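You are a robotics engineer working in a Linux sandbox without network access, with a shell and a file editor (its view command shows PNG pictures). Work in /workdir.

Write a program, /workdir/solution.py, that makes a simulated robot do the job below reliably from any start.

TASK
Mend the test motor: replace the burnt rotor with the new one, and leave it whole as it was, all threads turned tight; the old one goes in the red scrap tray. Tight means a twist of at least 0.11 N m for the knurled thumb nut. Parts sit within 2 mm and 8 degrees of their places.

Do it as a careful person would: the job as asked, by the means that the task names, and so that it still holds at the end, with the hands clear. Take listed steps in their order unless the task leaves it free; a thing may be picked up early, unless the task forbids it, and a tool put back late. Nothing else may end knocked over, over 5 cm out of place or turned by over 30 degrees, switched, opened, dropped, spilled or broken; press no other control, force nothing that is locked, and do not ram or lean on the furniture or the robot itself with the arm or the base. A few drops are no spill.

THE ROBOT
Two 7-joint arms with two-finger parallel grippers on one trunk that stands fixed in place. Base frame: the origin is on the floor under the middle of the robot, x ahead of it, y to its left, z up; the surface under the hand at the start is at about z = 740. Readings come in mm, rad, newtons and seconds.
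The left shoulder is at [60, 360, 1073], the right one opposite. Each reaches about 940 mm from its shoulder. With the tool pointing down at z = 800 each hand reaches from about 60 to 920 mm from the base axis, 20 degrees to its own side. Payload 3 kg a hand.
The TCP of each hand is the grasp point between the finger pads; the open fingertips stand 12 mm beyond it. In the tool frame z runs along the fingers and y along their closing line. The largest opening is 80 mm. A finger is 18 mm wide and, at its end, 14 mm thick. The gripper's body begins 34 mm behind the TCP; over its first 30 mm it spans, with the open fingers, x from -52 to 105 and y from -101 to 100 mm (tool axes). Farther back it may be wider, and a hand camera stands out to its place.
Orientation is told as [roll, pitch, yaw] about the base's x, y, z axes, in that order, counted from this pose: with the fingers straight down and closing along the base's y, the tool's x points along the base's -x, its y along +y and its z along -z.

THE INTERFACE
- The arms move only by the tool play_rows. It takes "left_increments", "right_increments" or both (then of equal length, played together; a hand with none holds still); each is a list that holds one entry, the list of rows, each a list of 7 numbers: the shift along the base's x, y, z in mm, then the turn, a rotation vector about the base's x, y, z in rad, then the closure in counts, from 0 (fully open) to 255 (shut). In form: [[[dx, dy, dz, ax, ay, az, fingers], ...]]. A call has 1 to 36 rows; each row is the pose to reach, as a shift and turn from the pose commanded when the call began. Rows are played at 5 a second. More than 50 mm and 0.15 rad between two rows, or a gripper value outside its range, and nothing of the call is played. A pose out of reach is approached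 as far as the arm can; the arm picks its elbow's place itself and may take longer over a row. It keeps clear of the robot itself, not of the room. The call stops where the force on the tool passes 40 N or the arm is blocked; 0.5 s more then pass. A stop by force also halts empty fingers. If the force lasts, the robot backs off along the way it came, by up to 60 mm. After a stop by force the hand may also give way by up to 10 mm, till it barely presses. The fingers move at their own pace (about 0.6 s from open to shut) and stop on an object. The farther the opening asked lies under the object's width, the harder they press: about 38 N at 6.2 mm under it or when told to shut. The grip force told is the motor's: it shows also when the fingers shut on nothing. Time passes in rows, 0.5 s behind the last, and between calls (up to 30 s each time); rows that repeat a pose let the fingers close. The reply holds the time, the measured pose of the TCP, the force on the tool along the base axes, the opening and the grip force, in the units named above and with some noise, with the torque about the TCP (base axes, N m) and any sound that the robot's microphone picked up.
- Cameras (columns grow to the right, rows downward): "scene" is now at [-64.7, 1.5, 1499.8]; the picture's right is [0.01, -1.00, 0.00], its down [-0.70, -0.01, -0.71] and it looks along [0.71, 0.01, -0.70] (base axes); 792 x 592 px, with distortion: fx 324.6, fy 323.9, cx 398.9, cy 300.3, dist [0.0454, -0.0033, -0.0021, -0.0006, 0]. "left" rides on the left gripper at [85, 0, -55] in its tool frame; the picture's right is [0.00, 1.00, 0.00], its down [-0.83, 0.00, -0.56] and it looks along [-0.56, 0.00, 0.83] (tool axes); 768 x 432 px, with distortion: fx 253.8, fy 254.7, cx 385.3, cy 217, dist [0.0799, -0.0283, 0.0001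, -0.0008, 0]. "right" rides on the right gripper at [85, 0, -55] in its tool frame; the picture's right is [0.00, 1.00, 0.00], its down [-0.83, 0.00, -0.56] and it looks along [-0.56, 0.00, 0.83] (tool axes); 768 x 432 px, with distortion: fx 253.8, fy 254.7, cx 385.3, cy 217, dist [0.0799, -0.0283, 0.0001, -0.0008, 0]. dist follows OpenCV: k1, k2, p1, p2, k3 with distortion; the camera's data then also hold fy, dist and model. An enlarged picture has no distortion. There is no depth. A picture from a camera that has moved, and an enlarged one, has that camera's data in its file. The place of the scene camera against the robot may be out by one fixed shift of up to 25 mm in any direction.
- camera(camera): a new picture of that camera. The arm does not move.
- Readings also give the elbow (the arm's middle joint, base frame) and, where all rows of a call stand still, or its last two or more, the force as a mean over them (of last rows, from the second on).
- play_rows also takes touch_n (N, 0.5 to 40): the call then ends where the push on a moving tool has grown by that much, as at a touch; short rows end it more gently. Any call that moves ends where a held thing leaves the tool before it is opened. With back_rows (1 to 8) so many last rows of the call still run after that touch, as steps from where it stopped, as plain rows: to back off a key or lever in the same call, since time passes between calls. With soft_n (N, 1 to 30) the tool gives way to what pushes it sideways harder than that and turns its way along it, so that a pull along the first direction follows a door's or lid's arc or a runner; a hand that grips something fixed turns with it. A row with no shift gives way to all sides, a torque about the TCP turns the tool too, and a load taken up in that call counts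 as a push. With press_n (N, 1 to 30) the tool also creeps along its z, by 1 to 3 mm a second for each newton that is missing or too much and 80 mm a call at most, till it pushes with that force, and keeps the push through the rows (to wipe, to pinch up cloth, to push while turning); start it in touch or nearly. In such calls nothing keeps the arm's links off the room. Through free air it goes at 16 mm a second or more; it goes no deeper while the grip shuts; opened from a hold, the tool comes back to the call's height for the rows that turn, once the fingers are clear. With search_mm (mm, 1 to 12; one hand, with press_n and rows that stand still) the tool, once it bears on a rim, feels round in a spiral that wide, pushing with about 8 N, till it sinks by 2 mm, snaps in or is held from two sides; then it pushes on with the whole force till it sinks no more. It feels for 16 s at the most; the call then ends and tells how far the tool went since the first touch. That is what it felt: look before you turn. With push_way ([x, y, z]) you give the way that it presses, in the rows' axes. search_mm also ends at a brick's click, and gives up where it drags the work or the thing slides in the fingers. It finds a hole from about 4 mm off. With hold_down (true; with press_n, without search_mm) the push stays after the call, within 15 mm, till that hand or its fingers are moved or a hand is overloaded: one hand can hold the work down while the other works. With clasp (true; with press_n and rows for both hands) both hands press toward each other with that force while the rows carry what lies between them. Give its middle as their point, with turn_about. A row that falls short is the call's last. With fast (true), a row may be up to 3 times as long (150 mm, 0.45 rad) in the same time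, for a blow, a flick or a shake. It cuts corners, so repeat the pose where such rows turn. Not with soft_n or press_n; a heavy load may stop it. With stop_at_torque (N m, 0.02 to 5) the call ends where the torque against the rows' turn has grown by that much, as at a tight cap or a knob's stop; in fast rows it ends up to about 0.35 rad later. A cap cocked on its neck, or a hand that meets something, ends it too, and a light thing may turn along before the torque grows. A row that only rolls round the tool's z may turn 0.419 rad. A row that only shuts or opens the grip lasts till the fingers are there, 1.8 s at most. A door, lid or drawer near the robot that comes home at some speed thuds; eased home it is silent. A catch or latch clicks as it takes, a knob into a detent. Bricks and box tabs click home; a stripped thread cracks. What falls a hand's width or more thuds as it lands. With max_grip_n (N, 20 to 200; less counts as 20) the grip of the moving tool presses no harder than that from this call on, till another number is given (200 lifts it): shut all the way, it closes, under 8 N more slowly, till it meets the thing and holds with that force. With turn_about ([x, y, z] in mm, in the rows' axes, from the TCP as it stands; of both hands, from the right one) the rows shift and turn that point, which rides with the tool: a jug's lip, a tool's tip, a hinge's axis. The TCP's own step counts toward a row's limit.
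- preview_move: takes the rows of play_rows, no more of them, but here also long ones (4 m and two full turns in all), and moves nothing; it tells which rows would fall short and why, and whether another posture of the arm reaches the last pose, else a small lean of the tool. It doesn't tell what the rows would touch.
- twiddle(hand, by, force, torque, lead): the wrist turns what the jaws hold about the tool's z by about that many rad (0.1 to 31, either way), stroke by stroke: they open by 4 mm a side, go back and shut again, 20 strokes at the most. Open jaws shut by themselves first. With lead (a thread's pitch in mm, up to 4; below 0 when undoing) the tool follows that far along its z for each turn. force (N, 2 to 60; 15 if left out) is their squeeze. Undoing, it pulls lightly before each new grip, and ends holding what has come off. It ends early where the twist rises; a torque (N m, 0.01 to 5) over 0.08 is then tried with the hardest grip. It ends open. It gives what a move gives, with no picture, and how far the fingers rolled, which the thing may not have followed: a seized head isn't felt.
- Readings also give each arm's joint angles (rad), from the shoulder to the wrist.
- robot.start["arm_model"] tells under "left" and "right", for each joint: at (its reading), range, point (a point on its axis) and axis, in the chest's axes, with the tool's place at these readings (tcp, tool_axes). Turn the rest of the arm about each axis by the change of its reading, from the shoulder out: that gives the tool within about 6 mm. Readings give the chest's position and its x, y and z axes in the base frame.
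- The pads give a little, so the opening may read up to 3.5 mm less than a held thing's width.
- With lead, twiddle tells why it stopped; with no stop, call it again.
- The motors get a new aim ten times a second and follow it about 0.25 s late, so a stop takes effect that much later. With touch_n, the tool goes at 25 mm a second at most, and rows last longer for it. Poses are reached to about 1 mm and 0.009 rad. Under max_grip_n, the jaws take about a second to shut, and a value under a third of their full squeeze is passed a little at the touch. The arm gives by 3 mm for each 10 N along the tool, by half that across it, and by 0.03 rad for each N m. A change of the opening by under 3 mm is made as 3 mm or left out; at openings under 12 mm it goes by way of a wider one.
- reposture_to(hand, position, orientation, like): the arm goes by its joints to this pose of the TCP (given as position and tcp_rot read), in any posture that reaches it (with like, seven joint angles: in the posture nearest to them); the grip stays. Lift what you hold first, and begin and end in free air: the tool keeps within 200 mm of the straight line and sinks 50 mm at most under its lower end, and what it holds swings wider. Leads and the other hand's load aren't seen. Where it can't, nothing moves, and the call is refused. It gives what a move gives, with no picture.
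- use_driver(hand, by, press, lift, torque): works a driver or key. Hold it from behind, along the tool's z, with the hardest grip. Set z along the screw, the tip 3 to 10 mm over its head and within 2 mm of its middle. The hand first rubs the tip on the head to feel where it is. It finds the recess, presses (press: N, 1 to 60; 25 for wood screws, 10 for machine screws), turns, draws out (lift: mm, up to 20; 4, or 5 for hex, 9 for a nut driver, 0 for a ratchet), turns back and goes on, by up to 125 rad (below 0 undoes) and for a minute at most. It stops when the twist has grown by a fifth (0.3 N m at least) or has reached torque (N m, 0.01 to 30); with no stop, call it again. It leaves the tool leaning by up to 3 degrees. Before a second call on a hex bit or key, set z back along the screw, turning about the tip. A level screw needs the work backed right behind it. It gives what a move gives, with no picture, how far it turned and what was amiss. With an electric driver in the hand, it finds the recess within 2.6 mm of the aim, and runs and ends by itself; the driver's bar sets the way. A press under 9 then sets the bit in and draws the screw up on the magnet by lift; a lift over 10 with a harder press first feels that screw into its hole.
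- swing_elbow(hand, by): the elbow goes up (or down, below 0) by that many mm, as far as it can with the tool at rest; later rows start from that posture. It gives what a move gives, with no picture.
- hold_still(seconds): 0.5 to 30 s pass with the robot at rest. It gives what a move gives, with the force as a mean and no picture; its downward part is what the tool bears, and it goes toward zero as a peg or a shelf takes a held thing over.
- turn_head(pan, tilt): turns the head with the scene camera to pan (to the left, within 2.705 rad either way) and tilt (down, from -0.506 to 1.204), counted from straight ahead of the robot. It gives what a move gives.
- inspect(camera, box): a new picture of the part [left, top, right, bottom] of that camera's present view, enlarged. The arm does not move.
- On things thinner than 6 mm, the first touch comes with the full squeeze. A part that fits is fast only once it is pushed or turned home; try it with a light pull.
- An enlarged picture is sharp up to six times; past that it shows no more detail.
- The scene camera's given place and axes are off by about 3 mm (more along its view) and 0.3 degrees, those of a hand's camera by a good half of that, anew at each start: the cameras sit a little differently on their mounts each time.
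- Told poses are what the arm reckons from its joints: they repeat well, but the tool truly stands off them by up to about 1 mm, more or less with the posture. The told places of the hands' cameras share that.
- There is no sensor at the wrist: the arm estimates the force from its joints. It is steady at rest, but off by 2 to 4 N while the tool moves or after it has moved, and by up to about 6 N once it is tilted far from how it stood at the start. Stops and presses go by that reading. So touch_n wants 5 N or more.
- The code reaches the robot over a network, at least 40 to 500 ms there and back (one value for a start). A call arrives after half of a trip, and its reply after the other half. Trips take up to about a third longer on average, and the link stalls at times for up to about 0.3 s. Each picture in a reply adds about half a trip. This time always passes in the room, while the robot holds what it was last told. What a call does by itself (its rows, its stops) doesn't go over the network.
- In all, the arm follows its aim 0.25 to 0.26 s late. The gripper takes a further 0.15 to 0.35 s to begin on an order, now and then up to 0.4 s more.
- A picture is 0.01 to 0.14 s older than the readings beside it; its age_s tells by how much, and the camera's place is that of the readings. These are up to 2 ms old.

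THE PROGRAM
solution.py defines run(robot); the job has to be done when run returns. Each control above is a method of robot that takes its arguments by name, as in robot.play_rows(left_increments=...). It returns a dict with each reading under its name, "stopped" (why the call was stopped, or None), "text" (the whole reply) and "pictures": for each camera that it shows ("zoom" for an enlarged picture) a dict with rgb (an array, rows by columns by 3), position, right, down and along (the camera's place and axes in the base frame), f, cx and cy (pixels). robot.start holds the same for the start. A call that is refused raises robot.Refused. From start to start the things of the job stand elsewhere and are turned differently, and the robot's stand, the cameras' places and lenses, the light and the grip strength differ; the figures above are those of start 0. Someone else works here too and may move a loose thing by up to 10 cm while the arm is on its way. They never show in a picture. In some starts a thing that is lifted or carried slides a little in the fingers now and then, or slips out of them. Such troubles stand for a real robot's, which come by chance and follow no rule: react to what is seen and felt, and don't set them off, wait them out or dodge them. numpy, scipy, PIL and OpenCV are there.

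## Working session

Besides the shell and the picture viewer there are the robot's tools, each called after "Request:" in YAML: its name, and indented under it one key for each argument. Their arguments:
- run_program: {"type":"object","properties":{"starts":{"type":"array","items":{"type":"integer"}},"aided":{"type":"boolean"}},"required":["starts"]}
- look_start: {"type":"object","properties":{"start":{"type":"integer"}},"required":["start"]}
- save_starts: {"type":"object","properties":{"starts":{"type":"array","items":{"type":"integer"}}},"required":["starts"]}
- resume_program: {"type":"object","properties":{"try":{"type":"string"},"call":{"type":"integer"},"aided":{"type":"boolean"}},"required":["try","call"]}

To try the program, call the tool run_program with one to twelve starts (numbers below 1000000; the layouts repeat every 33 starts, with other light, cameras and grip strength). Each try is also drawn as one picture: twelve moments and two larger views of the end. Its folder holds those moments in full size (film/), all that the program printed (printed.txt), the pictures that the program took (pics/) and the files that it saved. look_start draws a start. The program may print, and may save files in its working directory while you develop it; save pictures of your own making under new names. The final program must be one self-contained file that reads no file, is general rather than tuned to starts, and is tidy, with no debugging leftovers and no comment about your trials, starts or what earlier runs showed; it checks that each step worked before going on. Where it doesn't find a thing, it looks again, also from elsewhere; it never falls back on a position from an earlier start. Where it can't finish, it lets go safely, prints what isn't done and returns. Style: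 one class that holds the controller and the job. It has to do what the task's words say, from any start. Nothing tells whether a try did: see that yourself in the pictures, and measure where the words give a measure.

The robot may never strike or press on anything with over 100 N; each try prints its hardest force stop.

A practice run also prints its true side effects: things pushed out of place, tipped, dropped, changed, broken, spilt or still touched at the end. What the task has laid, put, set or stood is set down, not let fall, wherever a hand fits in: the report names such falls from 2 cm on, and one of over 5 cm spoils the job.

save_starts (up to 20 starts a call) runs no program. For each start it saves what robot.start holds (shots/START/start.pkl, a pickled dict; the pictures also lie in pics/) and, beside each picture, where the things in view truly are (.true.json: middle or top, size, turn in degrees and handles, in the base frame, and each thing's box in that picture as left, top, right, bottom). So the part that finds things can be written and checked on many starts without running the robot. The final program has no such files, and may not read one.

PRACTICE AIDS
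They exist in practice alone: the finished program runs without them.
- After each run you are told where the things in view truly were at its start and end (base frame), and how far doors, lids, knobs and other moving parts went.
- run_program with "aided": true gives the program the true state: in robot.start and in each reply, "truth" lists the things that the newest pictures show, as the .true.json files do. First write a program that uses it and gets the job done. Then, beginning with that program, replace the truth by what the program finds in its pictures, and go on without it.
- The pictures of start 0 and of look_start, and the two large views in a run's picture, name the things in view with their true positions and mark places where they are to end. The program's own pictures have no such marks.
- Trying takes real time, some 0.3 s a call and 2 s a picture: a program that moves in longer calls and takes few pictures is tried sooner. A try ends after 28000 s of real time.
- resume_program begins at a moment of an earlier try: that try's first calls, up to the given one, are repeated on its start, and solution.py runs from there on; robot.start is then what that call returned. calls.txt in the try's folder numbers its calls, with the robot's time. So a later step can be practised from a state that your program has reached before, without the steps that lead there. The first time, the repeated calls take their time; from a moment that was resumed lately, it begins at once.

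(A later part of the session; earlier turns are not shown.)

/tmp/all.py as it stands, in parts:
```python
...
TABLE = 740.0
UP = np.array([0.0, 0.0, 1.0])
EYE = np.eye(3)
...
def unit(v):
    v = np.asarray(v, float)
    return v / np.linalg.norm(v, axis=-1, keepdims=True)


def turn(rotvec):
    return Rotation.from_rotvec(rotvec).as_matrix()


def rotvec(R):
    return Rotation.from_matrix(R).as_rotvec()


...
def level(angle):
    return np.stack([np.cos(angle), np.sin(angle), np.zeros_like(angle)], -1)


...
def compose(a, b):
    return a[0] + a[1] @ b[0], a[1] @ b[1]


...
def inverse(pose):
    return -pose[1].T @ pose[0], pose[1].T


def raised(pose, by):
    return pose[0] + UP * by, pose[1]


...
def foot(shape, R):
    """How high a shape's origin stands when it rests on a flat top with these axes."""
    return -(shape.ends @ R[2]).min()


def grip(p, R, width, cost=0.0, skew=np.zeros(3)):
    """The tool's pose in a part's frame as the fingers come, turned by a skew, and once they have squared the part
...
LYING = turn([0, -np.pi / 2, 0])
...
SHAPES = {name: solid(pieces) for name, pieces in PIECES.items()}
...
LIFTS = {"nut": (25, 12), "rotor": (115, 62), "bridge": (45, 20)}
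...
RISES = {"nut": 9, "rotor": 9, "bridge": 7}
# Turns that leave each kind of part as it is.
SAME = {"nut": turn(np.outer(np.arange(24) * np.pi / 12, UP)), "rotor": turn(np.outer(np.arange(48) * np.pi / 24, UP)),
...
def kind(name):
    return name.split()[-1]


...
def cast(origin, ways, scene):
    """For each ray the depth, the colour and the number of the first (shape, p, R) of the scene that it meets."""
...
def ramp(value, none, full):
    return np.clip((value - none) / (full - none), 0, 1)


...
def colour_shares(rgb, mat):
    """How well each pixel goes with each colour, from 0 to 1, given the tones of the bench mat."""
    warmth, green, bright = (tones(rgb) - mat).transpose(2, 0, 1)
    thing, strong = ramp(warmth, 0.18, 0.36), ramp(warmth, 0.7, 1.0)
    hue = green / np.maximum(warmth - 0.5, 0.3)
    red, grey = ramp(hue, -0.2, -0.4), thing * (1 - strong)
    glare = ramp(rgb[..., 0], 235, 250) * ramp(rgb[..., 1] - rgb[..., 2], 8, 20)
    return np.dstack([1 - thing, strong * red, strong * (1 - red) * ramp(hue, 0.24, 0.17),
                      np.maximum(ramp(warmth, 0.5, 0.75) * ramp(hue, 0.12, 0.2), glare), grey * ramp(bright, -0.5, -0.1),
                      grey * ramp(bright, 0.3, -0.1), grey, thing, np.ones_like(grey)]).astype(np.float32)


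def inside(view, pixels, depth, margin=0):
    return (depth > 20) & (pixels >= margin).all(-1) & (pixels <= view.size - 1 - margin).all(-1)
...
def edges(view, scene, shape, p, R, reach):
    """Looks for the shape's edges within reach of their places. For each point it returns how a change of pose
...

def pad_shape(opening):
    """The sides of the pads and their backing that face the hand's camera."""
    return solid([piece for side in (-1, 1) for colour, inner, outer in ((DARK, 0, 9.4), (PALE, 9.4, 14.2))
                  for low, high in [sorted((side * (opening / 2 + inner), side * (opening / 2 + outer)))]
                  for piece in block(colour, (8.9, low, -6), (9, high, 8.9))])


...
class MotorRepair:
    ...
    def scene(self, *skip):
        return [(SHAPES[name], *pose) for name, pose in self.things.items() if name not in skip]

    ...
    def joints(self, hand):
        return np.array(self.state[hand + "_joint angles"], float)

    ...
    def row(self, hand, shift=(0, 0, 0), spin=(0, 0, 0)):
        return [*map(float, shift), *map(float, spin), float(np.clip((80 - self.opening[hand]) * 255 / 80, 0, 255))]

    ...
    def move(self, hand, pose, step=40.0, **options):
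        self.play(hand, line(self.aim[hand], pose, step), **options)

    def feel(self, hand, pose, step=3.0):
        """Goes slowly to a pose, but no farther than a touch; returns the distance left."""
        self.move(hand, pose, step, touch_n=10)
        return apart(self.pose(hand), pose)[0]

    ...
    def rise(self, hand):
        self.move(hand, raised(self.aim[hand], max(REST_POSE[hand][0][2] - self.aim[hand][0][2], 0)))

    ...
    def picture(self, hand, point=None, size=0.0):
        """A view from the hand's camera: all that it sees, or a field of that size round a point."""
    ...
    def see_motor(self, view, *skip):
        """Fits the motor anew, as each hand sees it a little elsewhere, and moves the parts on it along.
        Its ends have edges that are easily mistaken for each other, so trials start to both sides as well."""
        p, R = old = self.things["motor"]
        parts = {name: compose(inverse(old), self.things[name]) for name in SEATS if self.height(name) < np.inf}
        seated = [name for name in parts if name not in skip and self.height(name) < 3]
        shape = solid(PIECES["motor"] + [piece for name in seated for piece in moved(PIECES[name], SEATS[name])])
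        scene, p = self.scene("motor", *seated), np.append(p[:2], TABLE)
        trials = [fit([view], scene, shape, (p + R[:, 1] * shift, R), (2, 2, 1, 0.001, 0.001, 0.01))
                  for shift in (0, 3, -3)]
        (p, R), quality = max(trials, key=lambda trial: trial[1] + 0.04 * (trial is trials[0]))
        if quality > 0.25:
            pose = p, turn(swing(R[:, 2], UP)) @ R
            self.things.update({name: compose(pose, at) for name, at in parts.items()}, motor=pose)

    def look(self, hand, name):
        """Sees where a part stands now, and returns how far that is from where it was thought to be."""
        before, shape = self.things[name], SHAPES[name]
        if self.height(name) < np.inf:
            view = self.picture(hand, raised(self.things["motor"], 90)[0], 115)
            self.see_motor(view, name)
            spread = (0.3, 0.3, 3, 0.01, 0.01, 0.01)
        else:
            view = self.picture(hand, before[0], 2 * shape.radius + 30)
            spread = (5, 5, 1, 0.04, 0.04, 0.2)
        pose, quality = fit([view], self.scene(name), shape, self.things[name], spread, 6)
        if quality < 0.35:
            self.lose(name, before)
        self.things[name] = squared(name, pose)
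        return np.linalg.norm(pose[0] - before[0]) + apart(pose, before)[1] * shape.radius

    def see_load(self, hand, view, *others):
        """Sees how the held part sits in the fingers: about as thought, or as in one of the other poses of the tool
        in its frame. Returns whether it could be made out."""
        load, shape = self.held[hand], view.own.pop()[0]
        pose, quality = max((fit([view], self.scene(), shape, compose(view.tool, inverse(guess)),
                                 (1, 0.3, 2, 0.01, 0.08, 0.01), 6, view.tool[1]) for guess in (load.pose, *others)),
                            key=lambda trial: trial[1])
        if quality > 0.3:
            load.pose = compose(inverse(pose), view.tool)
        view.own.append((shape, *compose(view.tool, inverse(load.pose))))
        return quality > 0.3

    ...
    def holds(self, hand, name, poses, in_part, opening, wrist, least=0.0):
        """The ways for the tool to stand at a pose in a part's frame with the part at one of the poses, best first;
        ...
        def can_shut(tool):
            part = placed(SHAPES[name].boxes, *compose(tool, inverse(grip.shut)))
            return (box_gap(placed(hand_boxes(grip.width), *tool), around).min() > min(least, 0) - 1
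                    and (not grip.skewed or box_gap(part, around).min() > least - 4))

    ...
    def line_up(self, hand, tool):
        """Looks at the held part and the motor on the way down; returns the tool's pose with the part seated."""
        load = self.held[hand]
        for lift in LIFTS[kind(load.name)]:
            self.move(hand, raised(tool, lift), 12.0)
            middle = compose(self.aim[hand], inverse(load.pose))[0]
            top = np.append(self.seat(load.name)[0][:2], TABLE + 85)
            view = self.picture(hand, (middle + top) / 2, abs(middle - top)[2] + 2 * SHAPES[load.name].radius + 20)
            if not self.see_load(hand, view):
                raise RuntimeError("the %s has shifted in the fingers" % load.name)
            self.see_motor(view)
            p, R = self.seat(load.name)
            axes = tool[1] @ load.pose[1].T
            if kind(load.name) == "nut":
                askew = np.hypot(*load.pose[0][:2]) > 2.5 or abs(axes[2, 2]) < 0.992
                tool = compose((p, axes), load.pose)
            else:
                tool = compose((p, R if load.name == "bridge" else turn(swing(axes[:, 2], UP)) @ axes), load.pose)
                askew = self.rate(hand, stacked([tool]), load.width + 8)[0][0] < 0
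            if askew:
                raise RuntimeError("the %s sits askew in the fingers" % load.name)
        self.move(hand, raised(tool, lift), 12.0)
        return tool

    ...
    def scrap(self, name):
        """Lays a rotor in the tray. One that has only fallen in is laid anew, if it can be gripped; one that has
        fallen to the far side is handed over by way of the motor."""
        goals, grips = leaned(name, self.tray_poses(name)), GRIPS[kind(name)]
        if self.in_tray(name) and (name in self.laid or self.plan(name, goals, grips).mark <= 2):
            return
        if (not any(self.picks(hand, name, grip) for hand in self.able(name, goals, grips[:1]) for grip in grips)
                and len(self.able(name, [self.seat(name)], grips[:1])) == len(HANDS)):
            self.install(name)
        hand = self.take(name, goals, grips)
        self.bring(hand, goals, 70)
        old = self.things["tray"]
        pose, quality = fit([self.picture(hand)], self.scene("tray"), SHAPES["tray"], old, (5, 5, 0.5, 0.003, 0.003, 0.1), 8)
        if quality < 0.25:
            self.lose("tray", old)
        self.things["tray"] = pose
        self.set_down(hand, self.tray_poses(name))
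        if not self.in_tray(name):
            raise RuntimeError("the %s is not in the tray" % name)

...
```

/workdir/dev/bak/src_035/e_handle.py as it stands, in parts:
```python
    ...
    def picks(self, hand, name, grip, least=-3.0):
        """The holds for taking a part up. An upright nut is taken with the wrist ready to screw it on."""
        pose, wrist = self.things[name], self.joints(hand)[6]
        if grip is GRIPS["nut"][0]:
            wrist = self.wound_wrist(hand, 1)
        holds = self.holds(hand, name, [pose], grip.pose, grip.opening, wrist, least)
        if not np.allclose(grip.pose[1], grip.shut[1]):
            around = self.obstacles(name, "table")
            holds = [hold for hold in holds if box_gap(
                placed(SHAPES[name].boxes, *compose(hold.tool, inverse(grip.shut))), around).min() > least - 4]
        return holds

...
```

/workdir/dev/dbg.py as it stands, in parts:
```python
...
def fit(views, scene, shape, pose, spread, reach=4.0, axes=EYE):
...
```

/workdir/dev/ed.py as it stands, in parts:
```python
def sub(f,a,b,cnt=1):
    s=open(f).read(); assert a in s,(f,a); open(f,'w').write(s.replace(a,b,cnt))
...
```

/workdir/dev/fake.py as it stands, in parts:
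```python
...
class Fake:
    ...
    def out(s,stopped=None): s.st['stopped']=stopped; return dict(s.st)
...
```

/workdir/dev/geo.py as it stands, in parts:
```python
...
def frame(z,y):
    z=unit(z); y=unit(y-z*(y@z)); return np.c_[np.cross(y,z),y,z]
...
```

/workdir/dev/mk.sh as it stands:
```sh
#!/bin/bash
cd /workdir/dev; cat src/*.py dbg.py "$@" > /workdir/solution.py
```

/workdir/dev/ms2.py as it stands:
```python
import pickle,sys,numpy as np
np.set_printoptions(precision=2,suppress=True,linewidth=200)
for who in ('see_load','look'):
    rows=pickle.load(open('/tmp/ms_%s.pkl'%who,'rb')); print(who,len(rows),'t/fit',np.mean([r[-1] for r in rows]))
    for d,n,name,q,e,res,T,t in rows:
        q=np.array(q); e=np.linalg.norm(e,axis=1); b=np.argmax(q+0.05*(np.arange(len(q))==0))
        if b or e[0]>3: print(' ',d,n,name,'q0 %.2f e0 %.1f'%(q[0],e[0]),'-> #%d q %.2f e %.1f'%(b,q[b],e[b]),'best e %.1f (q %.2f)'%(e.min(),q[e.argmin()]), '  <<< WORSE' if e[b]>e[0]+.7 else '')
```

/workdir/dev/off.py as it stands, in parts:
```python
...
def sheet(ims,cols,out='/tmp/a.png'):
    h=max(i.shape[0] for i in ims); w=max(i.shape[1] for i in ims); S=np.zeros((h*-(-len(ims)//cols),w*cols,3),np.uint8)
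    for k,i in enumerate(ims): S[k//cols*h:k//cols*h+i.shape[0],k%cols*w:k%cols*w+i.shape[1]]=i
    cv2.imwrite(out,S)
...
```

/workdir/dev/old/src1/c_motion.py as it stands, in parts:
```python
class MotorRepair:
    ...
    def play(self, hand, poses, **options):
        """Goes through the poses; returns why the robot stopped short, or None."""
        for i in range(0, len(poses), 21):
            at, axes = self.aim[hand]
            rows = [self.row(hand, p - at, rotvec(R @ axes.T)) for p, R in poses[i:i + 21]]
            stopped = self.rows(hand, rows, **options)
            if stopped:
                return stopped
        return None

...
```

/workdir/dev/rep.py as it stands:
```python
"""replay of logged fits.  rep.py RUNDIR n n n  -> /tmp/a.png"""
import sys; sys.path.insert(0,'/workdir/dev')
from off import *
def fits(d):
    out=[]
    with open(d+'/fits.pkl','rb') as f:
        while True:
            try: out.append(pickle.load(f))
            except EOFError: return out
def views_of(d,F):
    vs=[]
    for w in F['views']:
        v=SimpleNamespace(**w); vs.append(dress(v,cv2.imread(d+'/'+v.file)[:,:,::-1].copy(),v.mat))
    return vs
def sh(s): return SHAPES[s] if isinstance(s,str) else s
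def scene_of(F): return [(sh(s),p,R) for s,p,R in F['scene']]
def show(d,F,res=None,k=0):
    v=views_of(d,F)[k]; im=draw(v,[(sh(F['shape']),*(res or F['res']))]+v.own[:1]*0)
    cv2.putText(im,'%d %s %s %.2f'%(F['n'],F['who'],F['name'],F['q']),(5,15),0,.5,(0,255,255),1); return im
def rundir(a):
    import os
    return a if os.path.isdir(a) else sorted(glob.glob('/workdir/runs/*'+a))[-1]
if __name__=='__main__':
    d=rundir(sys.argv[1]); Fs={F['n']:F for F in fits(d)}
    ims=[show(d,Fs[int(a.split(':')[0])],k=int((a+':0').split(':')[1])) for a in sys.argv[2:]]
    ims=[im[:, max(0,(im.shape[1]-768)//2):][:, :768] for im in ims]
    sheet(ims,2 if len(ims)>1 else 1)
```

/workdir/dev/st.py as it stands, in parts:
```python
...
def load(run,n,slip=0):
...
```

```bash
cd /workdir/runs; for s in 134 136 137 138 140 141; do echo "=== $s"; grep -E "pick .* new rotor|(see_load|look) new rotor" 036_start$s/log.txt | cut -c1-170 | head -12; done
```

```text
=== 134
 pick right new rotor cost 3.9 [  0.   0. -10.] [-1. -0. -0.]
  fit100 look new rotor q 0.67 at [ 759.4 -124.9  756.4] z [-0.97 -0.2  -0.09] moved [0.3 0.4 0.4] [ 0.01 -0.03  0.01] ERR [1.5 0.9 0.8] tilt 95
  fit101 see_load new rotor q 0.33 at [ 758.3 -120.3  786.3] z [-0.98  0.17  0.04] moved [-0.3  0.2 -1.2] [0.01 0.02 0.01] ERR [ 6.3 -0.3  2.5] tilt 94
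  fit102 see_load new rotor q 0.18 at [ 758.3 -123.8  784.4] z [-0.98 -0.21 -0.05] moved [-0.4  0.6 -2.1] [0.01 0.04 0.01] ERR [ 6.3 -6.1  0.1] tilt 94
 pick right new rotor cost 0.0 [ 2.  0. 44.] [-0.71  0.   -0.71]
  fit136 look new rotor q 0.65 at [ 599.  -355.5  754.3] z [-0.87 -0.48 -0.03] moved [ 0.1 -0.6  0.1] [ 0.01 -0.02 -0.  ] ERR [ 1.7 -0.4  0.2] tilt 90
  fit137 see_load new rotor q 0.78 at [720.7 -21.2 909. ] z [-0.01 -0.    1.  ] moved [ 0.1 -0.7  1. ] [ 0. -0. -0.] ERR [-0.4 -0.2  0.1] tilt 2
  fit141 see_load new rotor q 0.82 at [719.1 -20.8 854.4] z [-0. -0.  1.] moved [ 0.1 -0.3  0. ] [ 0. -0.  0.] ERR [ 0.1 -0.8  0.5] tilt 1
  fit148 look new rotor q 0.66 at [720.3 -21.4 792.7] z [-0. -0.  1.] moved [-0.1 -0.  -0.1] [ 0. -0.  0.] ERR [ 0.3 -1.4  0.8] tilt 0
=== 136
 pick right new rotor cost 3.7 [0. 0. 0.] [-0.97 -0.1   0.23]
  fit137 look new rotor q 0.65 at [ 646.6 -122.4  754.5] z [-0.95  0.32 -0.02] moved [ 0.7 -0.2  0.4] [-0.01 -0.02 -0.01] ERR [0.8 0.5 0.3] tilt 90
  fit138 see_load new rotor q 0.51 at [ 645.1 -123.   782.7] z [-1.   -0.09 -0.04] moved [-1.2  0.  -1.6] [-0.    0.03  0.01] ERR [ 4.1  0.5 -1.6] tilt 90
  fit139 see_load new rotor q 0.10 at [ 646.2 -123.   783.7] z [-0.95  0.31  0.02] moved [-0.1  0.  -0.6] [-0.    0.04  0.01] ERR [ 5.4  2.9 -0.2] tilt 90
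  fit140 see_load new rotor q 0.58 at [ 659.9 -330.2  784.3] z [-0.86 -0.5   0.02] moved [-0.5 -0.3  0.4] [-0.01  0.02  0.  ] ERR [ 2.7  1.7 -1.6] tilt 88
  fit141 look new rotor q 0.63 at [ 658.8 -332.5  754.1] z [-0.87 -0.5  -0.02] moved [-1.2 -2.5  0. ] [ 0.01 -0.01 -0.  ] ERR [1.5 0.4 0. ] tilt 90
 pick right new rotor cost 0.0 [ 2.  0. 44.] [-0.71  0.   -0.71]
  fit142 look new rotor q 0.62 at [ 657.6 -332.2  754. ] z [-0.87 -0.49 -0.02] moved [-1.2  0.3 -0.1] [ 0.   -0.01 -0.01] ERR [ 0.3  0.8 -0.1] tilt 90
  fit143 see_load new rotor q 0.81 at [720.5 -19.9 907.8] z [ 0.01 -0.    1.  ] moved [-0.2 -0.8 -0.2] [0.01 0.01 0.  ] ERR [0.6 1.1 0.9] tilt 1
  fit147 see_load new rotor q 0.85 at [720.4 -19.1 854.2] z [0.   0.01 1.  ] moved [-0.1 -0.6 -0. ] [-0.01  0.    0.  ] ERR [ 0.4 -0.   0.3] tilt 1
  fit154 look new rotor q 0.71 at [719.8 -19.5 793.2] z [ 0. -0.  1.] moved [-0. -0. -0.] [0. 0. 0.] ERR [-0.2  0.5  1.3] tilt 0
=== 137
 pick left new rotor cost 3.9 [ 0.  0. 10.] [-1.  0. -0.]
  fit96 look new rotor q 0.67 at [622.3  55.9 754.3] z [ 0.83  0.56 -0.  ] moved [0.2 1.4 0.3] [ 0. -0. -0.] ERR [0.3 1.3 0.3] tilt 90
  fit97 see_load new rotor q 0.32 at [625.   54.1 780.7] z [0.56 0.82 0.09] moved [-0.5  0.4 -2.1] [-0.01  0.01 -0.  ] ERR [ 3.4  6.2 -2.8] tilt 89
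  fit98 see_load new rotor q 0.16 at [622.6  56.6 783.1] z [ 0.82  0.57 -0.07] moved [-0.2  0.1 -0.7] [-0.06  0.04  0.02] ERR [ 2.6  7.  -1.3] tilt 89
  fit99 see_load new rotor q 0.35 at [ 629.3 -210.1  792.3] z [ 0.43 -0.76  0.48] moved [-0.  -0.1 -0.4] [ 0.01  0.   -0.01] ERR [ 1.9 -5.7  0.2] tilt 62
  fit100 look new rotor q 0.66 at [ 631.8 -210.7  755.2] z [ 0.43 -0.91  0.  ] moved [ 1.8 -0.7  1.1] [-0.   -0.   -0.08] ERR [-0.6 -0.2  1.2] tilt 90
 pick right new rotor cost 0.0 [ 2.  0. 44.] [-0.71  0.   -0.71]
  fit101 look new rotor q 0.67 at [ 631.7 -211.1  755.1] z [ 0.44 -0.9  -0.01] moved [-0.  -0.4 -0.1] [0.01 0.   0.01] ERR [-0.6 -0.6  1.1] tilt 90
  fit102 see_load new rotor q 0.76 at [719.2  82.  907.6] z [-0.   -0.04  1.  ] moved [ 0.3  1.5 -0.2] [ 0.04 -0.01 -0.  ] ERR [-0.8 -1.2  0.7] tilt 3
  fit106 see_load new rotor q 0.79 at [717.8  82.1 855.2] z [ 0.01 -0.    1.  ] moved [-0.   0.4 -0.1] [-0.  0.  0.] ERR [-1.2  0.1  0.3] tilt 1
  fit113 look new rotor q 0.65 at [718.7  80.9 793. ] z [ 0. -0.  1.] moved [-0.1 -0.  -0.2] [ 0.  0. -0.] ERR [-1.3  0.9  1.1] tilt 0
=== 138
 pick right new rotor cost 3.1 [0. 0. 0.] [-0.97  0.05 -0.24]
  fit140 look new rotor q 0.74 at [683.4 -63.1 754.1] z [ 0.97 -0.24 -0.  ] moved [ 0.9 -1.1  0.1] [-0.   -0.    0.01] ERR [ 0.3 -0.6  0.1] tilt 90
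  fit141 see_load new rotor q 0.83 at [683.9 -63.6 784.7] z [ 1.   -0.04  0.01] moved [-0.2  0.   1.3] [0.   0.02 0.01] ERR [2.  0.1 0.8] tilt 90
  fit142 see_load new rotor q 0.22 at [684.2 -63.7 784.4] z [ 0.97 -0.23 -0.05] moved [ 0.1 -0.1  1. ] [0.   0.05 0.01] ERR [ 2.2 -1.1  0.1] tilt 90
  fit143 see_load new rotor q 0.69 at [ 599.9 -301.1  783.8] z [ 0.5  -0.86 -0.  ] moved [-0.1  0.2  0. ] [ 0.01  0.   -0.  ] ERR [ 1.  -1.4  0.8] tilt 91
  fit144 look new rotor q 0.74 at [ 600.  -299.6  754.9] z [ 0.51 -0.86 -0.  ] moved [0.  0.4 0.8] [-0.    0.01  0.01] ERR [ 0.1 -0.8  0.9] tilt 90
 pick right new rotor cost 0.0 [ 2.  0. 44.] [-0.71  0.   -0.71]
  fit145 look new rotor q 0.60 at [ 600.7 -297.8  754.7] z [ 0.51 -0.86 -0.01] moved [ 0.7  1.8 -0.2] [ 0.01  0.01 -0.  ] ERR [0.8 0.9 0.7] tilt 90
  fit146 see_load new rotor q 0.84 at [769.1  29.4 907.7] z [-0.  0.  1.] moved [ 0.1 -0.2  0.2] [-0. -0. -0.] ERR [-0.9 -0.6 -0.2] tilt 1
  fit150 see_load new rotor q 0.82 at [769.7  29.6 854.2] z [-0.   -0.01  1.  ] moved [ 0.1 -0.1  0. ] [ 0.01 -0.   -0.  ] ERR [-0.3 -0.5  0.3] tilt 1
  fit157 look new rotor q 0.66 at [769.4  29.5 791.9] z [-0. -0.  1.] moved [-0.  -0.  -0.5] [ 0. -0. -0.] ERR [-0.6 -0.5  0. ] tilt 0
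=== 140
 pick right new rotor cost 3.3 [ 0.  0. 10.] [-1.  0. -0.]
  fit99 look new rotor q 0.69 at [644.3 -17.9 755. ] z [-0.76 -0.65 -0.01] moved [1.1 0.7 0.9] [ 0.01 -0.01 -0.  ] ERR [1.6 1.1 0.9] tilt 90
  fit100 see_load new rotor q 0.70 at [642.9 -16.6 786. ] z [-0.61 -0.79  0.01] moved [-0.  -0.2  1.1] [-0.03  0.03  0.01] ERR [ 0.2 -0.5  2.1] tilt 90
  fit101 see_load new rotor q 0.22 at [644.7 -18.  786. ] z [-0.76 -0.65 -0.01] moved [ 0.3 -0.2  1.4] [ 0. -0.  0.] ERR [ 1.1 -0.9  2. ] tilt 90
  fit102 see_load new rotor q 0.70 at [ 689.2 -270.7  782.2] z [-0.5  -0.86 -0.05] moved [-0.7 -0.7 -1.4] [ 0.04 -0.03 -0.  ] ERR [ 2.1  3.  -0.1] tilt 92
  fit103 look new rotor q 0.63 at [ 688.5 -271.9  754.5] z [-0.5  -0.87 -0.02] moved [-1.5 -1.9  0.4] [ 0.01 -0.01  0.  ] ERR [0.4 0.9 0.4] tilt 90
 pick right new rotor cost 0.0 [ 2.  0. 44.] [-0.71  0.   -0.71]
  fit104 look new rotor q 0.62 at [ 688.8 -273.8  754.6] z [-0.5  -0.86 -0.02] moved [ 0.3 -1.9  0.1] [ 0.01 -0.   -0.01] ERR [ 0.7 -1.1  0.4] tilt 90
  fit105 see_load new rotor q 0.71 at [719.9  31.2 908.3] z [-0.01 -0.05  1.  ] moved [0.1 1.7 0.3] [ 0.05 -0.01  0.  ] ERR [-0.2 -2.1  0.4] tilt 4
  fit109 see_load new rotor q 0.72 at [719.8  31.  854.5] z [0. 0. 1.] moved [ 0.1  1.  -0.3] [-0.  0.  0.] ERR [-0.2 -0.9  0.6] tilt 1
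  fit116 look new rotor q 0.64 at [719.9  29.6 792.8] z [ 0. -0.  1.] moved [ 0.1 -0.   0.2] [ 0.    0.01 -0.  ] ERR [-0.1 -0.4  0.9] tilt 0
=== 141
 pick right new rotor cost 7.1 [  0.   0. -42.] [-0.97  0.14 -0.2 ]
  fit99 look new rotor q 0.53 at [761.   45.1 754.4] z [-0.84  0.55 -0.02] moved [1.6 0.4 0.4] [-0.01 -0.01 -0.01] ERR [-0.2  1.5  0.3] tilt 90
  fit100 see_load new rotor q 0.48 at [752.1  20.7 783.1] z [-1.   -0.02 -0.09] moved [-2.  -0.2 -1.7] [ 0.   -0.07  0.  ] ERR [1.1 0.6 1.6] tilt 95
  fit101 see_load new rotor q 0.07 at [761.1  44.8 785.8] z [-0.83  0.55 -0.05] moved [ 0.  -0.   1.3] [ 0.   -0.03  0.  ] ERR [11.  28.1  4.5] tilt 95
  fit102 see_load new rotor q 0.63 at [ 599.5 -301.   788.8] z [-0.5  -0.87  0.  ] moved [-0.8 -1.4  0.3] [-0.01  0.    0.  ] ERR [0.5 1.7 0.8] tilt 89
  fit103 look new rotor q 0.63 at [ 602.2 -300.5  754.5] z [-0.5  -0.87 -0.  ] moved [ 2.2 -0.5  0.4] [ 0. -0.  0.] ERR [1.2 2.2 0.5] tilt 90
 pick right new rotor cost 0.0 [ 2.  0. 44.] [-0.71  0.   -0.71]
  fit104 look new rotor q 0.64 at [ 600.9 -300.3  754.3] z [-0.5  -0.87 -0.02] moved [-1.3  0.1 -0.2] [ 0.01 -0.01  0.  ] ERR [-0.2  2.4  0.1] tilt 90
  fit105 see_load new rotor q 0.80 at [719.2 -67.8 908.1] z [ 0. -0.  1.] moved [-0.1 -0.4 -0. ] [-0.  0.  0.] ERR [-0.8  2.2  0.2] tilt 1
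  fit109 see_load new rotor q 0.82 at [719.  -67.6 854.7] z [-0. -0.  1.] moved [-0.2 -0.6 -0. ] [-0.  0.  0.] ERR [0.  1.4 0.8] tilt 1
  fit113 see_load new rotor q 0.80 at [720.1 -67.  908.2] z [-0.   -0.02  1.  ] moved [0.  0.5 0. ] [ 0.01  0.   -0.  ] ERR [-0.9  0.9  0.3] tilt 2
  fit117 see_load new rotor q 0.80 at [719.7 -67.  854.6] z [-0.   -0.01  1.  ] moved [-0.1  0.   0.1] [0.01 0.   0.  ] ERR [-0.3  0.9  0.7] tilt 1
```

```bash
cd /workdir/dev; export OMP_NUM_THREADS=1; cat /tmp/l1.txt; python - <<'E'
from rep import *
rows=pickle.load(open('/tmp/ms_see_load.pkl','rb')); ims=[]
for key in (('031_start110',108),('035_start130',101),('036_start138',90)):
    d,n,name,q,e,res,T,t=next(r for r in rows if r[:2]==key); D=rundir(d); F=next(F for F in fits(D) if F['n']==n); b=int(np.argmax(q))
    ims+=[show(D,F,res[0]),show(D,F,res[b])]
sheet([im[:, max(0,(im.shape[1]-768)//2):][:, :768] for im in ims],2)
E
python ms2.py | sed -n '/^look/,$p'
```

```text
Traceback (most recent call last):
  File "/workdir/dev/ms2.py", line 4, in <module>
    rows=pickle.load(open('/tmp/ms_%s.pkl'%who,'rb')); print(who,len(rows),'t/fit',np.mean([r[-1] for r in rows]))
                     ~~~~^^^^^^^^^^^^^^^^^^^^^^^^^^^
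FileNotFoundError: [Errno 2] No such file or directory: '/tmp/ms_look.pkl'
```

View /tmp/a.png

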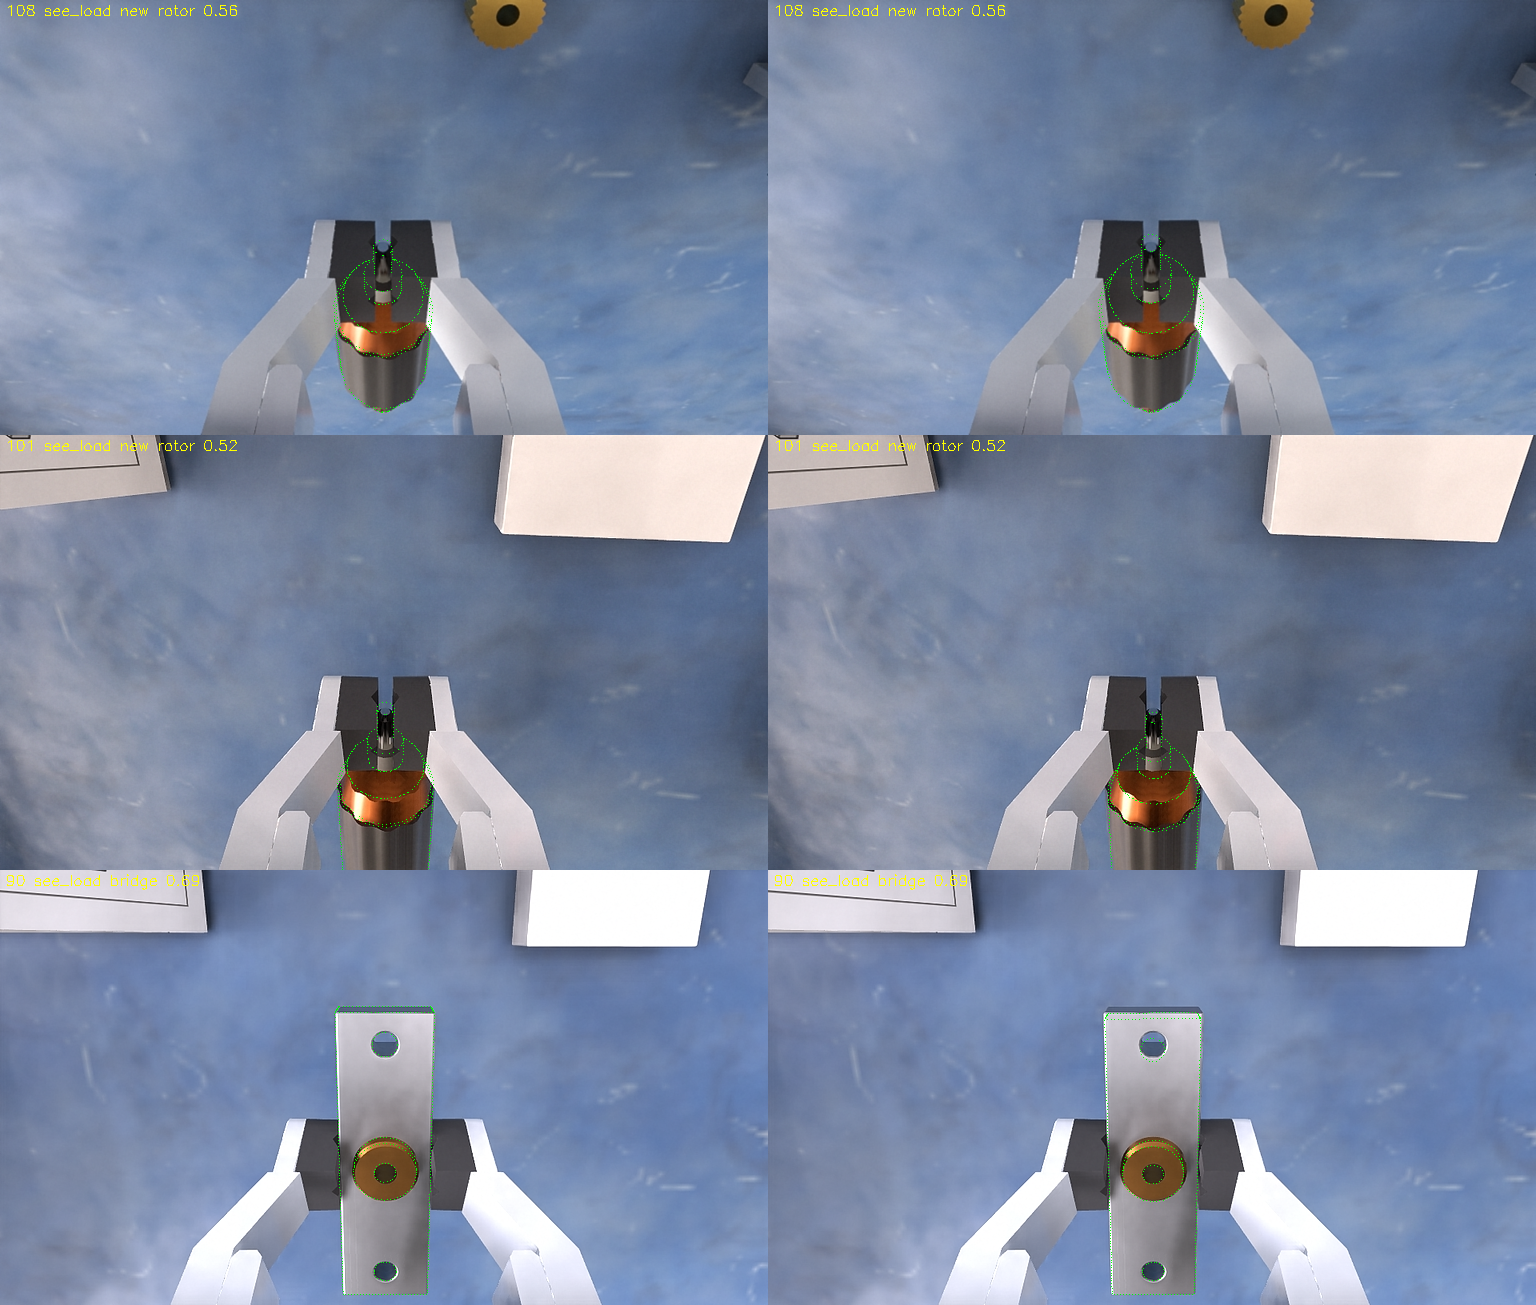

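```bash
cd /workdir/dev; pgrep -fa ms.py; while pgrep -f "ms.py look" >/dev/null; do sleep 5; done; cat /tmp/l1.txt; python ms2.py | sed -n '/^look/,$p'
```

```text
look 401 t/fit 0.03371471318680883
  031_start101 69 burnt rotor q0 0.25 e0 3.0 -> #3 q 0.43 e 0.5 best e 0.5 (q 0.43) 
  031_start102 109 burnt rotor q0 0.26 e0 5.1 -> #1 q 0.61 e 1.7 best e 1.7 (q 0.61) 
  031_start103 66 burnt rotor q0 0.06 e0 22.5 -> #8 q 0.45 e 0.9 best e 0.9 (q 0.45) 
  031_start103 104 new rotor q0 0.06 e0 29.8 -> #7 q 0.13 e 12.9 best e 12.9 (q 0.13) 
  031_start107 66 burnt rotor q0 0.19 e0 8.3 -> #1 q 0.58 e 1.5 best e 1.5 (q 0.58) 
  031_start108 62 burnt rotor q0 0.10 e0 25.8 -> #0 q 0.10 e 25.8 best e 12.3 (q 0.14) 
  031_start108 130 right nut q0 0.01 e0 62.7 -> #0 q 0.01 e 62.7 best e 45.2 (q 0.01) 
  031_start109 73 new rotor q0 0.00 e0 54.7 -> #0 q 0.00 e 54.7 best e 37.6 (q 0.03) 
  031_start110 69 burnt rotor q0 0.10 e0 14.4 -> #3 q 0.51 e 1.3 best e 1.3 (q 0.51) 
  031_start111 65 burnt rotor q0 0.07 e0 25.3 -> #7 q 0.58 e 0.7 best e 0.7 (q 0.58) 
  033_start112 66 burnt rotor q0 0.11 e0 14.0 -> #7 q 0.51 e 0.8 best e 0.7 (q 0.51) 
  033_start113 71 burnt rotor q0 0.15 e0 9.6 -> #1 q 0.62 e 1.0 best e 1.0 (q 0.62) 
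  033_start113 177 right nut q0 0.00 e0 93.6 -> #0 q 0.00 e 93.6 best e 75.6 (q 0.00) 
  033_start115 67 new rotor q0 0.63 e0 3.0 -> #0 q 0.63 e 3.0 best e 1.9 (q 0.36) 
  033_start122 110 burnt rotor q0 0.16 e0 8.4 -> #3 q 0.48 e 1.9 best e 1.9 (q 0.48) 
  035_start116 154 bridge q0 0.02 e0 73.3 -> #0 q 0.02 e 73.3 best e 56.2 (q 0.01) 
  035_start116 176 bridge q0 0.51 e0 2.6 -> #6 q 0.68 e 4.3 best e 1.7 (q 0.51)   <<< WORSE
  035_start116 178 bridge q0 0.13 e0 10.7 -> #5 q 0.79 e 0.7 best e 0.6 (q 0.78) 
  035_start122 121 burnt rotor q0 0.12 e0 9.5 -> #6 q 0.44 e 1.3 best e 1.3 (q 0.44) 
  035_start122 215 right nut q0 0.11 e0 19.7 -> #5 q 0.69 e 13.0 best e 10.5 (q 0.10) 
  035_start124 91 burnt rotor q0 0.17 e0 7.4 -> #3 q 0.48 e 1.8 best e 1.8 (q 0.48) 
  035_start125 99 burnt rotor q0 0.18 e0 7.9 -> #3 q 0.50 e 1.1 best e 1.1 (q 0.50) 
  035_start127 95 burnt rotor q0 0.08 e0 14.5 -> #8 q 0.45 e 2.1 best e 1.7 (q 0.44) 
  035_start129 98 burnt rotor q0 0.15 e0 8.0 -> #3 q 0.51 e 2.0 best e 2.0 (q 0.51) 
  035_start131 95 burnt rotor q0 0.33 e0 4.8 -> #6 q 0.63 e 1.9 best e 1.9 (q 0.63) 
  036_start132 149 right nut q0 0.00 e0 99.7 -> #0 q 0.00 e 99.7 best e 82.5 (q 0.00) 
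  036_start136 95 burnt rotor q0 0.20 e0 4.4 -> #3 q 0.44 e 2.2 best e 2.2 (q 0.44) 
  036_start138 98 burnt rotor q0 0.15 e0 10.1 -> #1 q 0.67 e 0.8 best e 0.8 (q 0.67) 
  036_start140 128 bridge q0 0.42 e0 18.9 -> #11 q 0.80 e 1.9 best e 1.9 (q 0.80) 
  036_start140 129 bridge q0 0.44 e0 14.8 -> #11 q 0.82 e 2.0 best e 2.0 (q 0.82) 
  036_start140 136 bridge q0 0.59 e0 8.5 -> #11 q 0.76 e 1.5 best e 1.5 (q 0.76) 
```

```bash
cd /workdir/dev; cat ed.py; cp -r src bak/src_036; python - <<'E'
from ed import *
sub(S,'''def pad_shape(opening):''','''def best_fit(views, scene, shape, poses, spread, reach=4.0, axes=EYE, margin=0.12):
    """Like fit, but from many poses, as a shape's edges are easily mistaken for each other. The first pose counts
    unless another one does better by the margin."""
    trials = [fit(views, scene, shape, pose, spread, reach, axes) for pose in poses]
    best = max(trials, key=lambda trial: trial[1] + margin * (trial is trials[0]))
    return best if best is trials[0] else fit(views, scene, shape, best[0], spread, reach, axes)


def pad_shape(opening):''')
sub(D,'''        """Fits the motor anew, as each hand sees it a little elsewhere, and moves the parts on it along.
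        Its ends have edges that are easily mistaken for each other, so trials start to both sides as well."""''','''        """Fits the motor anew, as each hand sees it a little elsewhere, and moves the parts on it along."""''')
sub(D,'''        scene, p = self.scene("motor", *seated), np.append(p[:2], TABLE)
        trials = [fit([view], scene, shape, (p + R[:, 1] * shift, R), (2, 2, 1, 0.001, 0.001, 0.01))
                  for shift in (0, 3, -3)]
        (p, R), quality = max(trials, key=lambda trial: trial[1] + 0.04 * (trial is trials[0]))
''','''        poses = [(np.append(p[:2], TABLE) + R[:, 1] * shift, R) for shift in (0, 3, -3)]
        (p, R), quality = best_fit([view], self.scene("motor", *seated), shape, poses, (2, 2, 1, 0.001, 0.001, 0.01),
                                   margin=0.04)
''')
sub(D,'''            spread = (0.3, 0.3, 3, 0.01, 0.01, 0.01)
''','''            poses, spread = [self.things[name]], (0.3, 0.3, 3, 0.01, 0.01, 0.01)
''')
sub(D,'''            spread = (5, 5, 1, 0.04, 0.04, 0.2)
        pose, quality = fit([view], self.scene(name), shape, self.things[name], spread, 6)
''','''            shifts = [level(step * np.pi / 6) * shape.radius * (1 + step % 2) / 6 for step in range(12)]
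            poses, spread = [before] + [(before[0] + shift, before[1]) for shift in shifts], (5, 5, 1, 0.04, 0.04, 0.2)
        pose, quality = best_fit([view], self.scene(name), shape, poses, spread, 6)
''')
sub(D,'''        """Sees how the held part sits in the fingers: about as thought, or as in one of the other poses of the tool
        in its frame. Returns whether it could be made out."""
        load, shape = self.held[hand], view.own.pop()[0]
        pose, quality = max((fit([view], self.scene(), shape, compose(view.tool, inverse(guess)),
                                 (1, 0.3, 2, 0.01, 0.08, 0.01), 6, view.tool[1]) for guess in (load.pose, *others)),
                            key=lambda trial: trial[1])
''','''        """Sees how the held part sits in the fingers: as thought, slid from there, or as in one of the other poses
        of the tool in its frame. Returns whether it could be made out."""
        load, shape = self.held[hand], view.own.pop()[0]
        guesses = [load.pose, *others] + [compose(load.pose, slide) for slide in SLIDES]
        poses = [compose(view.tool, inverse(guess)) for guess in guesses]
        pose, quality = best_fit([view], self.scene(), shape, poses, (1, 0.3, 2, 0.01, 0.08, 0.01), 6, view.tool[1])
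''')
sub(P,'''# Turns that leave each kind''','''# Shifts and turns by which a part may slide between the pads, in the tool frame.
SLIDES = [(np.array([x, 0, z]) * way, turn([0, angle * way, 0]))
          for x, z, angle in ((7, 0, 0), (14, 0, 0), (0, 7, 0), (0, 0, 0.25)) for way in (1, -1)]
# Turns that leave each kind''')
E
grep -n "_who\|def _who" dbg.py | cut -c1-200; grep -n "def fit" -A12 fake.py | cut -c1-220
```

```text
def sub(f,a,b,cnt=1):
    s=open(f).read(); assert a in s,(f,a); open(f,'w').write(s.replace(a,b,cnt))
def between(f,a,b,new):
    s=open(f).read(); i=s.index(a); j=s.index(b,i) if b else len(s); open(f,'w').write(s[:i]+new+s[j:])
A,P,S,C,D,E=('/workdir/dev/src/'+n+'.py' for n in ('a_head','b_parts','b_sight','c_motion','d_look','e_handle'))
30:def _who(): return next(f.function for f in _insp.stack(0)[2:] if f.function[0] != '<')
41:    log('  fit%d %s %s q %.2f' % (_S.nfit, _who(), name, q), 'at', res[0].round(1), 'z', res[1][:, 2], 'moved', (res[0] - pose[0]).round(1), rotvec(res[1] @ pose[1].T).round(3),
46:        pickle.dump(dict(n=_S.nfit, name=name, who=_who(), views=vs, scene=lite(scene), shape=lite([(shape, 0, 0)])[0][0], pose=pose, spread=spread, reach=reach, axes=axes, res=res, q=q, truth=T, t
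134:def fit(views,scene,shape,pose,spread,reach=4.,axes=EYE):
135-    if shape.radius<60 and not any(shape is x for x in SHAPES.values()): return pose,0
136-    n=named(shape).replace('stator','motor'); p,R=F.W[n]
137-    if n in SEATS:
138-        z=R[:,2]
139-        R=turn(swing(pose[1][:,2],z))@pose[1] if n!='bridge' else max((R,R@FLIP),key=lambda r:np.trace(r.T@pose[1]))
140-    if np.linalg.norm(p-pose[0])>10 or np.linalg.norm(rotvec(R@pose[1].T))>.3 or n in SEATS and R[:,2]@F.W[n][1][:,2]<.9: return pose,0
141-    if n!='motor' and not visible(views,n): print('   !! hidden',n); return pose,0
142-    return (p+F.rng.normal(0,.25,3),R),.6
143-def search(views,scene,shape,*a): n=named(shape); return [F.W[n]] if visible(views,n) else []
144-if __name__=='__main__':
145-    a=sys.argv[1:]; slip=0; V='-v' in a; a=[x for x in a if x!='-v']; seed=0
146-    if '-s' in a: i=a.index('-s'); slip=float(a[i+1]); del a[i:i+2]
```

```bash
cd /workdir/dev; python - <<'E'
from ed import *
sub(E,'''        for lift in LIFTS[kind(load.name)]:
            self.move(hand, raised(tool, lift), 12.0)
            middle''','''        for lift in LIFTS[kind(load.name)]:
            if self.feel(hand, raised(tool, lift), 5.0) > 3:
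                self.move(hand, raised(self.aim[hand], 30), 12.0)
                raise RuntimeError("the %s has met something on its way down" % load.name)
            middle''')
E
sed -i "s/if f.function\[0\] != '<')/if f.function[0] != '<' and f.function != 'best_fit')/" dbg.py
cat src/*.py > /tmp/all.py; awk 'length>120{print FILENAME":"FNR": "length": "$0}' src/*.py; python -m pyflakes /tmp/all.py 2>&1 | head; python -m pycodestyle --max-line-length=120 /tmp/all.py 2>&1 | head -3
```

```text
src/b_sight.py:91: 121:                       np.maximum(ramp(warmth, 0.5, 0.75) * ramp(hue, 0.12, 0.2), glare), grey * ramp(bright, -0.5, -0.1),
src/b_sight.py:215: 122:         effect, off, clear, border = map(np.concatenate, zip(*(edges(view, scene, shape, p, R, reach) for view in views)))
src/c_motion.py:125: 122:         """The least gap of boxes that ride with the tool at each pose; one to what lies wholly beneath gets the bonus."""
src/c_motion.py:199: 122:             stopped = self.rows(hand, [self.row(hand, p - at, rotvec(R @ axes.T)) for p, R in poses[i:i + 21]], **options)
src/d_look.py:61: 121:         worth = fresh / 30 + 8 * (cast(point + UP * 5, eyes - point, self.scene())[0] > 1) + 8 * unit(eyes - point)[:, 2]
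src/d_look.py:65: 122:             gains = np.minimum(marks, 12) + worth + 2 * (hand == self.working) - np.abs(wrists - self.joints(hand)[6]) / 3
src/d_look.py:117: 122:             pose, quality = (loose, quality - 0.05) if propped and quality - 0.05 > flat_quality else (flat, flat_quality)
src/e_handle.py:29: 123:                     cost = (rise[i] ** 2 / 20 + 3 * max(2 - mark, 0) + 3 * numbers[i] / len(poses) + setback * (not taking)
src/e_handle.py:49: 126:         return [hold for hold in self.holds(hand, name, [pose], grip.pose, grip.opening, wrist, least) if can_shut(hold.tool)]
src/e_handle.py:401: 125:         return [compose(self.things["tray"], (level(yaw) * 6 + UP * (3 + foot(SHAPES[name], LYING)), turn(UP * yaw) @ LYING))
src/e_handle.py:416: 125:         pose, quality = fit([self.picture(hand)], self.scene("tray"), SHAPES["tray"], old, (5, 5, 0.5, 0.003, 0.003, 0.1), 8)
python3.13: No module named pyflakes
python3.13: No module named pycodestyle
```

```bash
cd /workdir/dev; python - <<'E'
from ed import *
sub(S,'''    glare = ramp(rgb[..., 0], 235, 250) * ramp(rgb[..., 1] - rgb[..., 2], 8, 20)
    return np.dstack([1 - thing, strong * red, strong * (1 - red) * ramp(hue, 0.24, 0.17),
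                      np.maximum(ramp(warmth, 0.5, 0.75) * ramp(hue, 0.12, 0.2), glare), grey * ramp(bright, -0.5, -0.1),
                      grey * ramp(bright, 0.3, -0.1), grey, thing, np.ones_like(grey)]).astype(np.float32)
''','''    glare = ramp(rgb[..., 0], 235, 250) * ramp(rgb[..., 1] - rgb[..., 2], 8, 20)
    copper = strong * (1 - red) * ramp(hue, 0.24, 0.17)
    brass = np.maximum(ramp(warmth, 0.5, 0.75) * ramp(hue, 0.12, 0.2), glare)
    pale, dark = grey * ramp(bright, -0.5, -0.1), grey * ramp(bright, 0.3, -0.1)
    shares = 1 - thing, strong * red, copper, brass, pale, dark, grey, thing, np.ones_like(grey)
    return np.dstack(shares).astype(np.float32)
''')
sub(S,'''        effect, off, clear, border = map(np.concatenate, zip(*(edges(view, scene, shape, p, R, reach) for view in views)))
''','''        seen = [edges(view, scene, shape, p, R, reach) for view in views]
        effect, off, clear, border = map(np.concatenate, zip(*seen))
''')
sub(C,'''"""The least gap of boxes that ride with the tool at each pose; one to what lies wholly beneath gets the bonus."""''',
'''"""The least gap of boxes that ride with the tool, at each pose; a gap to what lies beneath gets the bonus."""''')
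sub(C,'''            stopped = self.rows(hand, [self.row(hand, p - at, rotvec(R @ axes.T)) for p, R in poses[i:i + 21]], **options)
''','''            rows = [self.row(hand, p - at, rotvec(R @ axes.T)) for p, R in poses[i:i + 21]]
            stopped = self.rows(hand, rows, **options)
''')
sub(D,'''        worth = fresh / 30 + 8 * (cast(point + UP * 5, eyes - point, self.scene())[0] > 1) + 8 * unit(eyes - point)[:, 2]
''','''        unhidden = cast(point + UP * 5, eyes - point, self.scene())[0] > 1
        worth = fresh / 30 + 8 * unhidden + 8 * unit(eyes - point)[:, 2]
''')
sub(D,'''            gains = np.minimum(marks, 12) + worth + 2 * (hand == self.working) - np.abs(wrists - self.joints(hand)[6]) / 3
''','''            effort = np.abs(wrists - self.joints(hand)[6]) / 3 + 2 * (hand != self.working)
            gains = np.minimum(marks, 12) + worth - effort
''')
sub(D,'''            pose, quality = (loose, quality - 0.05) if propped and quality - 0.05 > flat_quality else (flat, flat_quality)
''','''            quality = (quality - 0.05) * propped
            pose, quality = (loose, quality) if quality > flat_quality else (flat, flat_quality)
''')
sub(E,'''                    cost = (rise[i] ** 2 / 20 + 3 * max(2 - mark, 0) + 3 * numbers[i] / len(poses) + setback * (not taking)
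                            + abs(angle - wrist) * (0.3 if taking else 0.8))
''','''                    cost = (rise[i] ** 2 / 20 + 3 * max(2 - mark, 0) + 3 * numbers[i] / len(poses)
                            + setback * (not taking) + abs(angle - wrist) * (0.3 if taking else 0.8))
''')
sub(E,'''        return [hold for hold in self.holds(hand, name, [pose], grip.pose, grip.opening, wrist, least) if can_shut(hold.tool)]
''','''        holds = self.holds(hand, name, [pose], grip.pose, grip.opening, wrist, least)
        return [hold for hold in holds if can_shut(hold.tool)]
''')
sub(E,'''        return [compose(self.things["tray"], (level(yaw) * 6 + UP * (3 + foot(SHAPES[name], LYING)), turn(UP * yaw) @ LYING))
''','''        middle = UP * (3 + foot(SHAPES[name], LYING))
        return [compose(self.things["tray"], (middle + level(yaw) * 6, turn(UP * yaw) @ LYING))
''')
sub(E,'''        old = self.things["tray"]
        pose, quality = fit([self.picture(hand)], self.scene("tray"), SHAPES["tray"], old, (5, 5, 0.5, 0.003, 0.003, 0.1), 8)
''','''        old, view = self.things["tray"], self.picture(hand)
        pose, quality = fit([view], self.scene("tray"), SHAPES["tray"], old, (5, 5, 0.5, 0.003, 0.003, 0.1), 8)
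''')
E
awk 'length>120{print FILENAME":"FNR": "length}' src/*.py; cat src/*.py > /tmp/all.py
python - <<'E'
import ast,re,collections
s=open('/tmp/all.py').read(); t=ast.parse(s)
names=collections.Counter(re.findall(r'[A-Za-z_]\w*',s))
for n in ast.walk(t):
    if isinstance(n,ast.FunctionDef) and names[n.name]<2: print('unused def',n.name)
for n in t.body:
    if isinstance(n,ast.Assign):
        for x in ast.walk(n.targets[0]):
            if isinstance(x,ast.Name) and names[x.id]<2: print('unused',x.id)
for f in ast.walk(t):
    if isinstance(f,ast.FunctionDef):
        st={x.id for x in ast.walk(f) if isinstance(x,ast.Name) and isinstance(x.ctx,ast.Store)}|{a.arg for a in f.args.args}
        ld={x.id for x in ast.walk(f) if isinstance(x,ast.Name) and isinstance(x.ctx,ast.Load)}
        u=st-ld-{'_','self'}
        if u: print(f.name,u)
E
export OMP_NUM_THREADS=1; python fake.py -s 0.05 -r 3 1 3 20 2>&1 | cut -c1-150; ./mk.sh
```

```text
unused def run
unused def __init__
== start 1
   ** slipped right nut [824.7 -93.6 749.1] [1. 0. 0.]
Trouble: the right nut has slipped from the fingers
The motor is mended.
    1 OK sim 710 cpu 57 pics 53 slips 1 worst (0.0, 'right nut', 659.1)
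== start 3
The motor is mended.
    3 OK sim 616 cpu 18 pics 40 slips 0 worst (0.3, 'left nut', 368.5)
== start 20
   ** slipped right nut [ 812.8 -394.   746.5] [ 0.  0. -1.]
Trouble: the right nut has slipped from the fingers
   ** slipped burnt rotor [681.4  60.1 754.1] [1. 0. 0.]
Trouble: the burnt rotor has slipped from the fingers
   ** slipped bridge [866.8 -39.  753. ] [-1.   0.   0.1]
Trouble: the bridge has slipped from the fingers
Trouble: the bridge lies where no hand can take it
Trouble: the bridge lies where no hand can take it
Trouble: the bridge lies where no hand can take it
Trouble: the bridge lies where no hand can take it
Trouble: the bridge lies where no hand can take it
Trouble: the bridge lies where no hand can take it
Trouble: the bridge lies where no hand can take it
Not done: put on the bridge, straighten the stator, tighten the left nut, tighten the right nut
    20 FAILED sim 420 cpu 105 pics 54 slips 3 worst (0.4, 'tray', 260.7)
```

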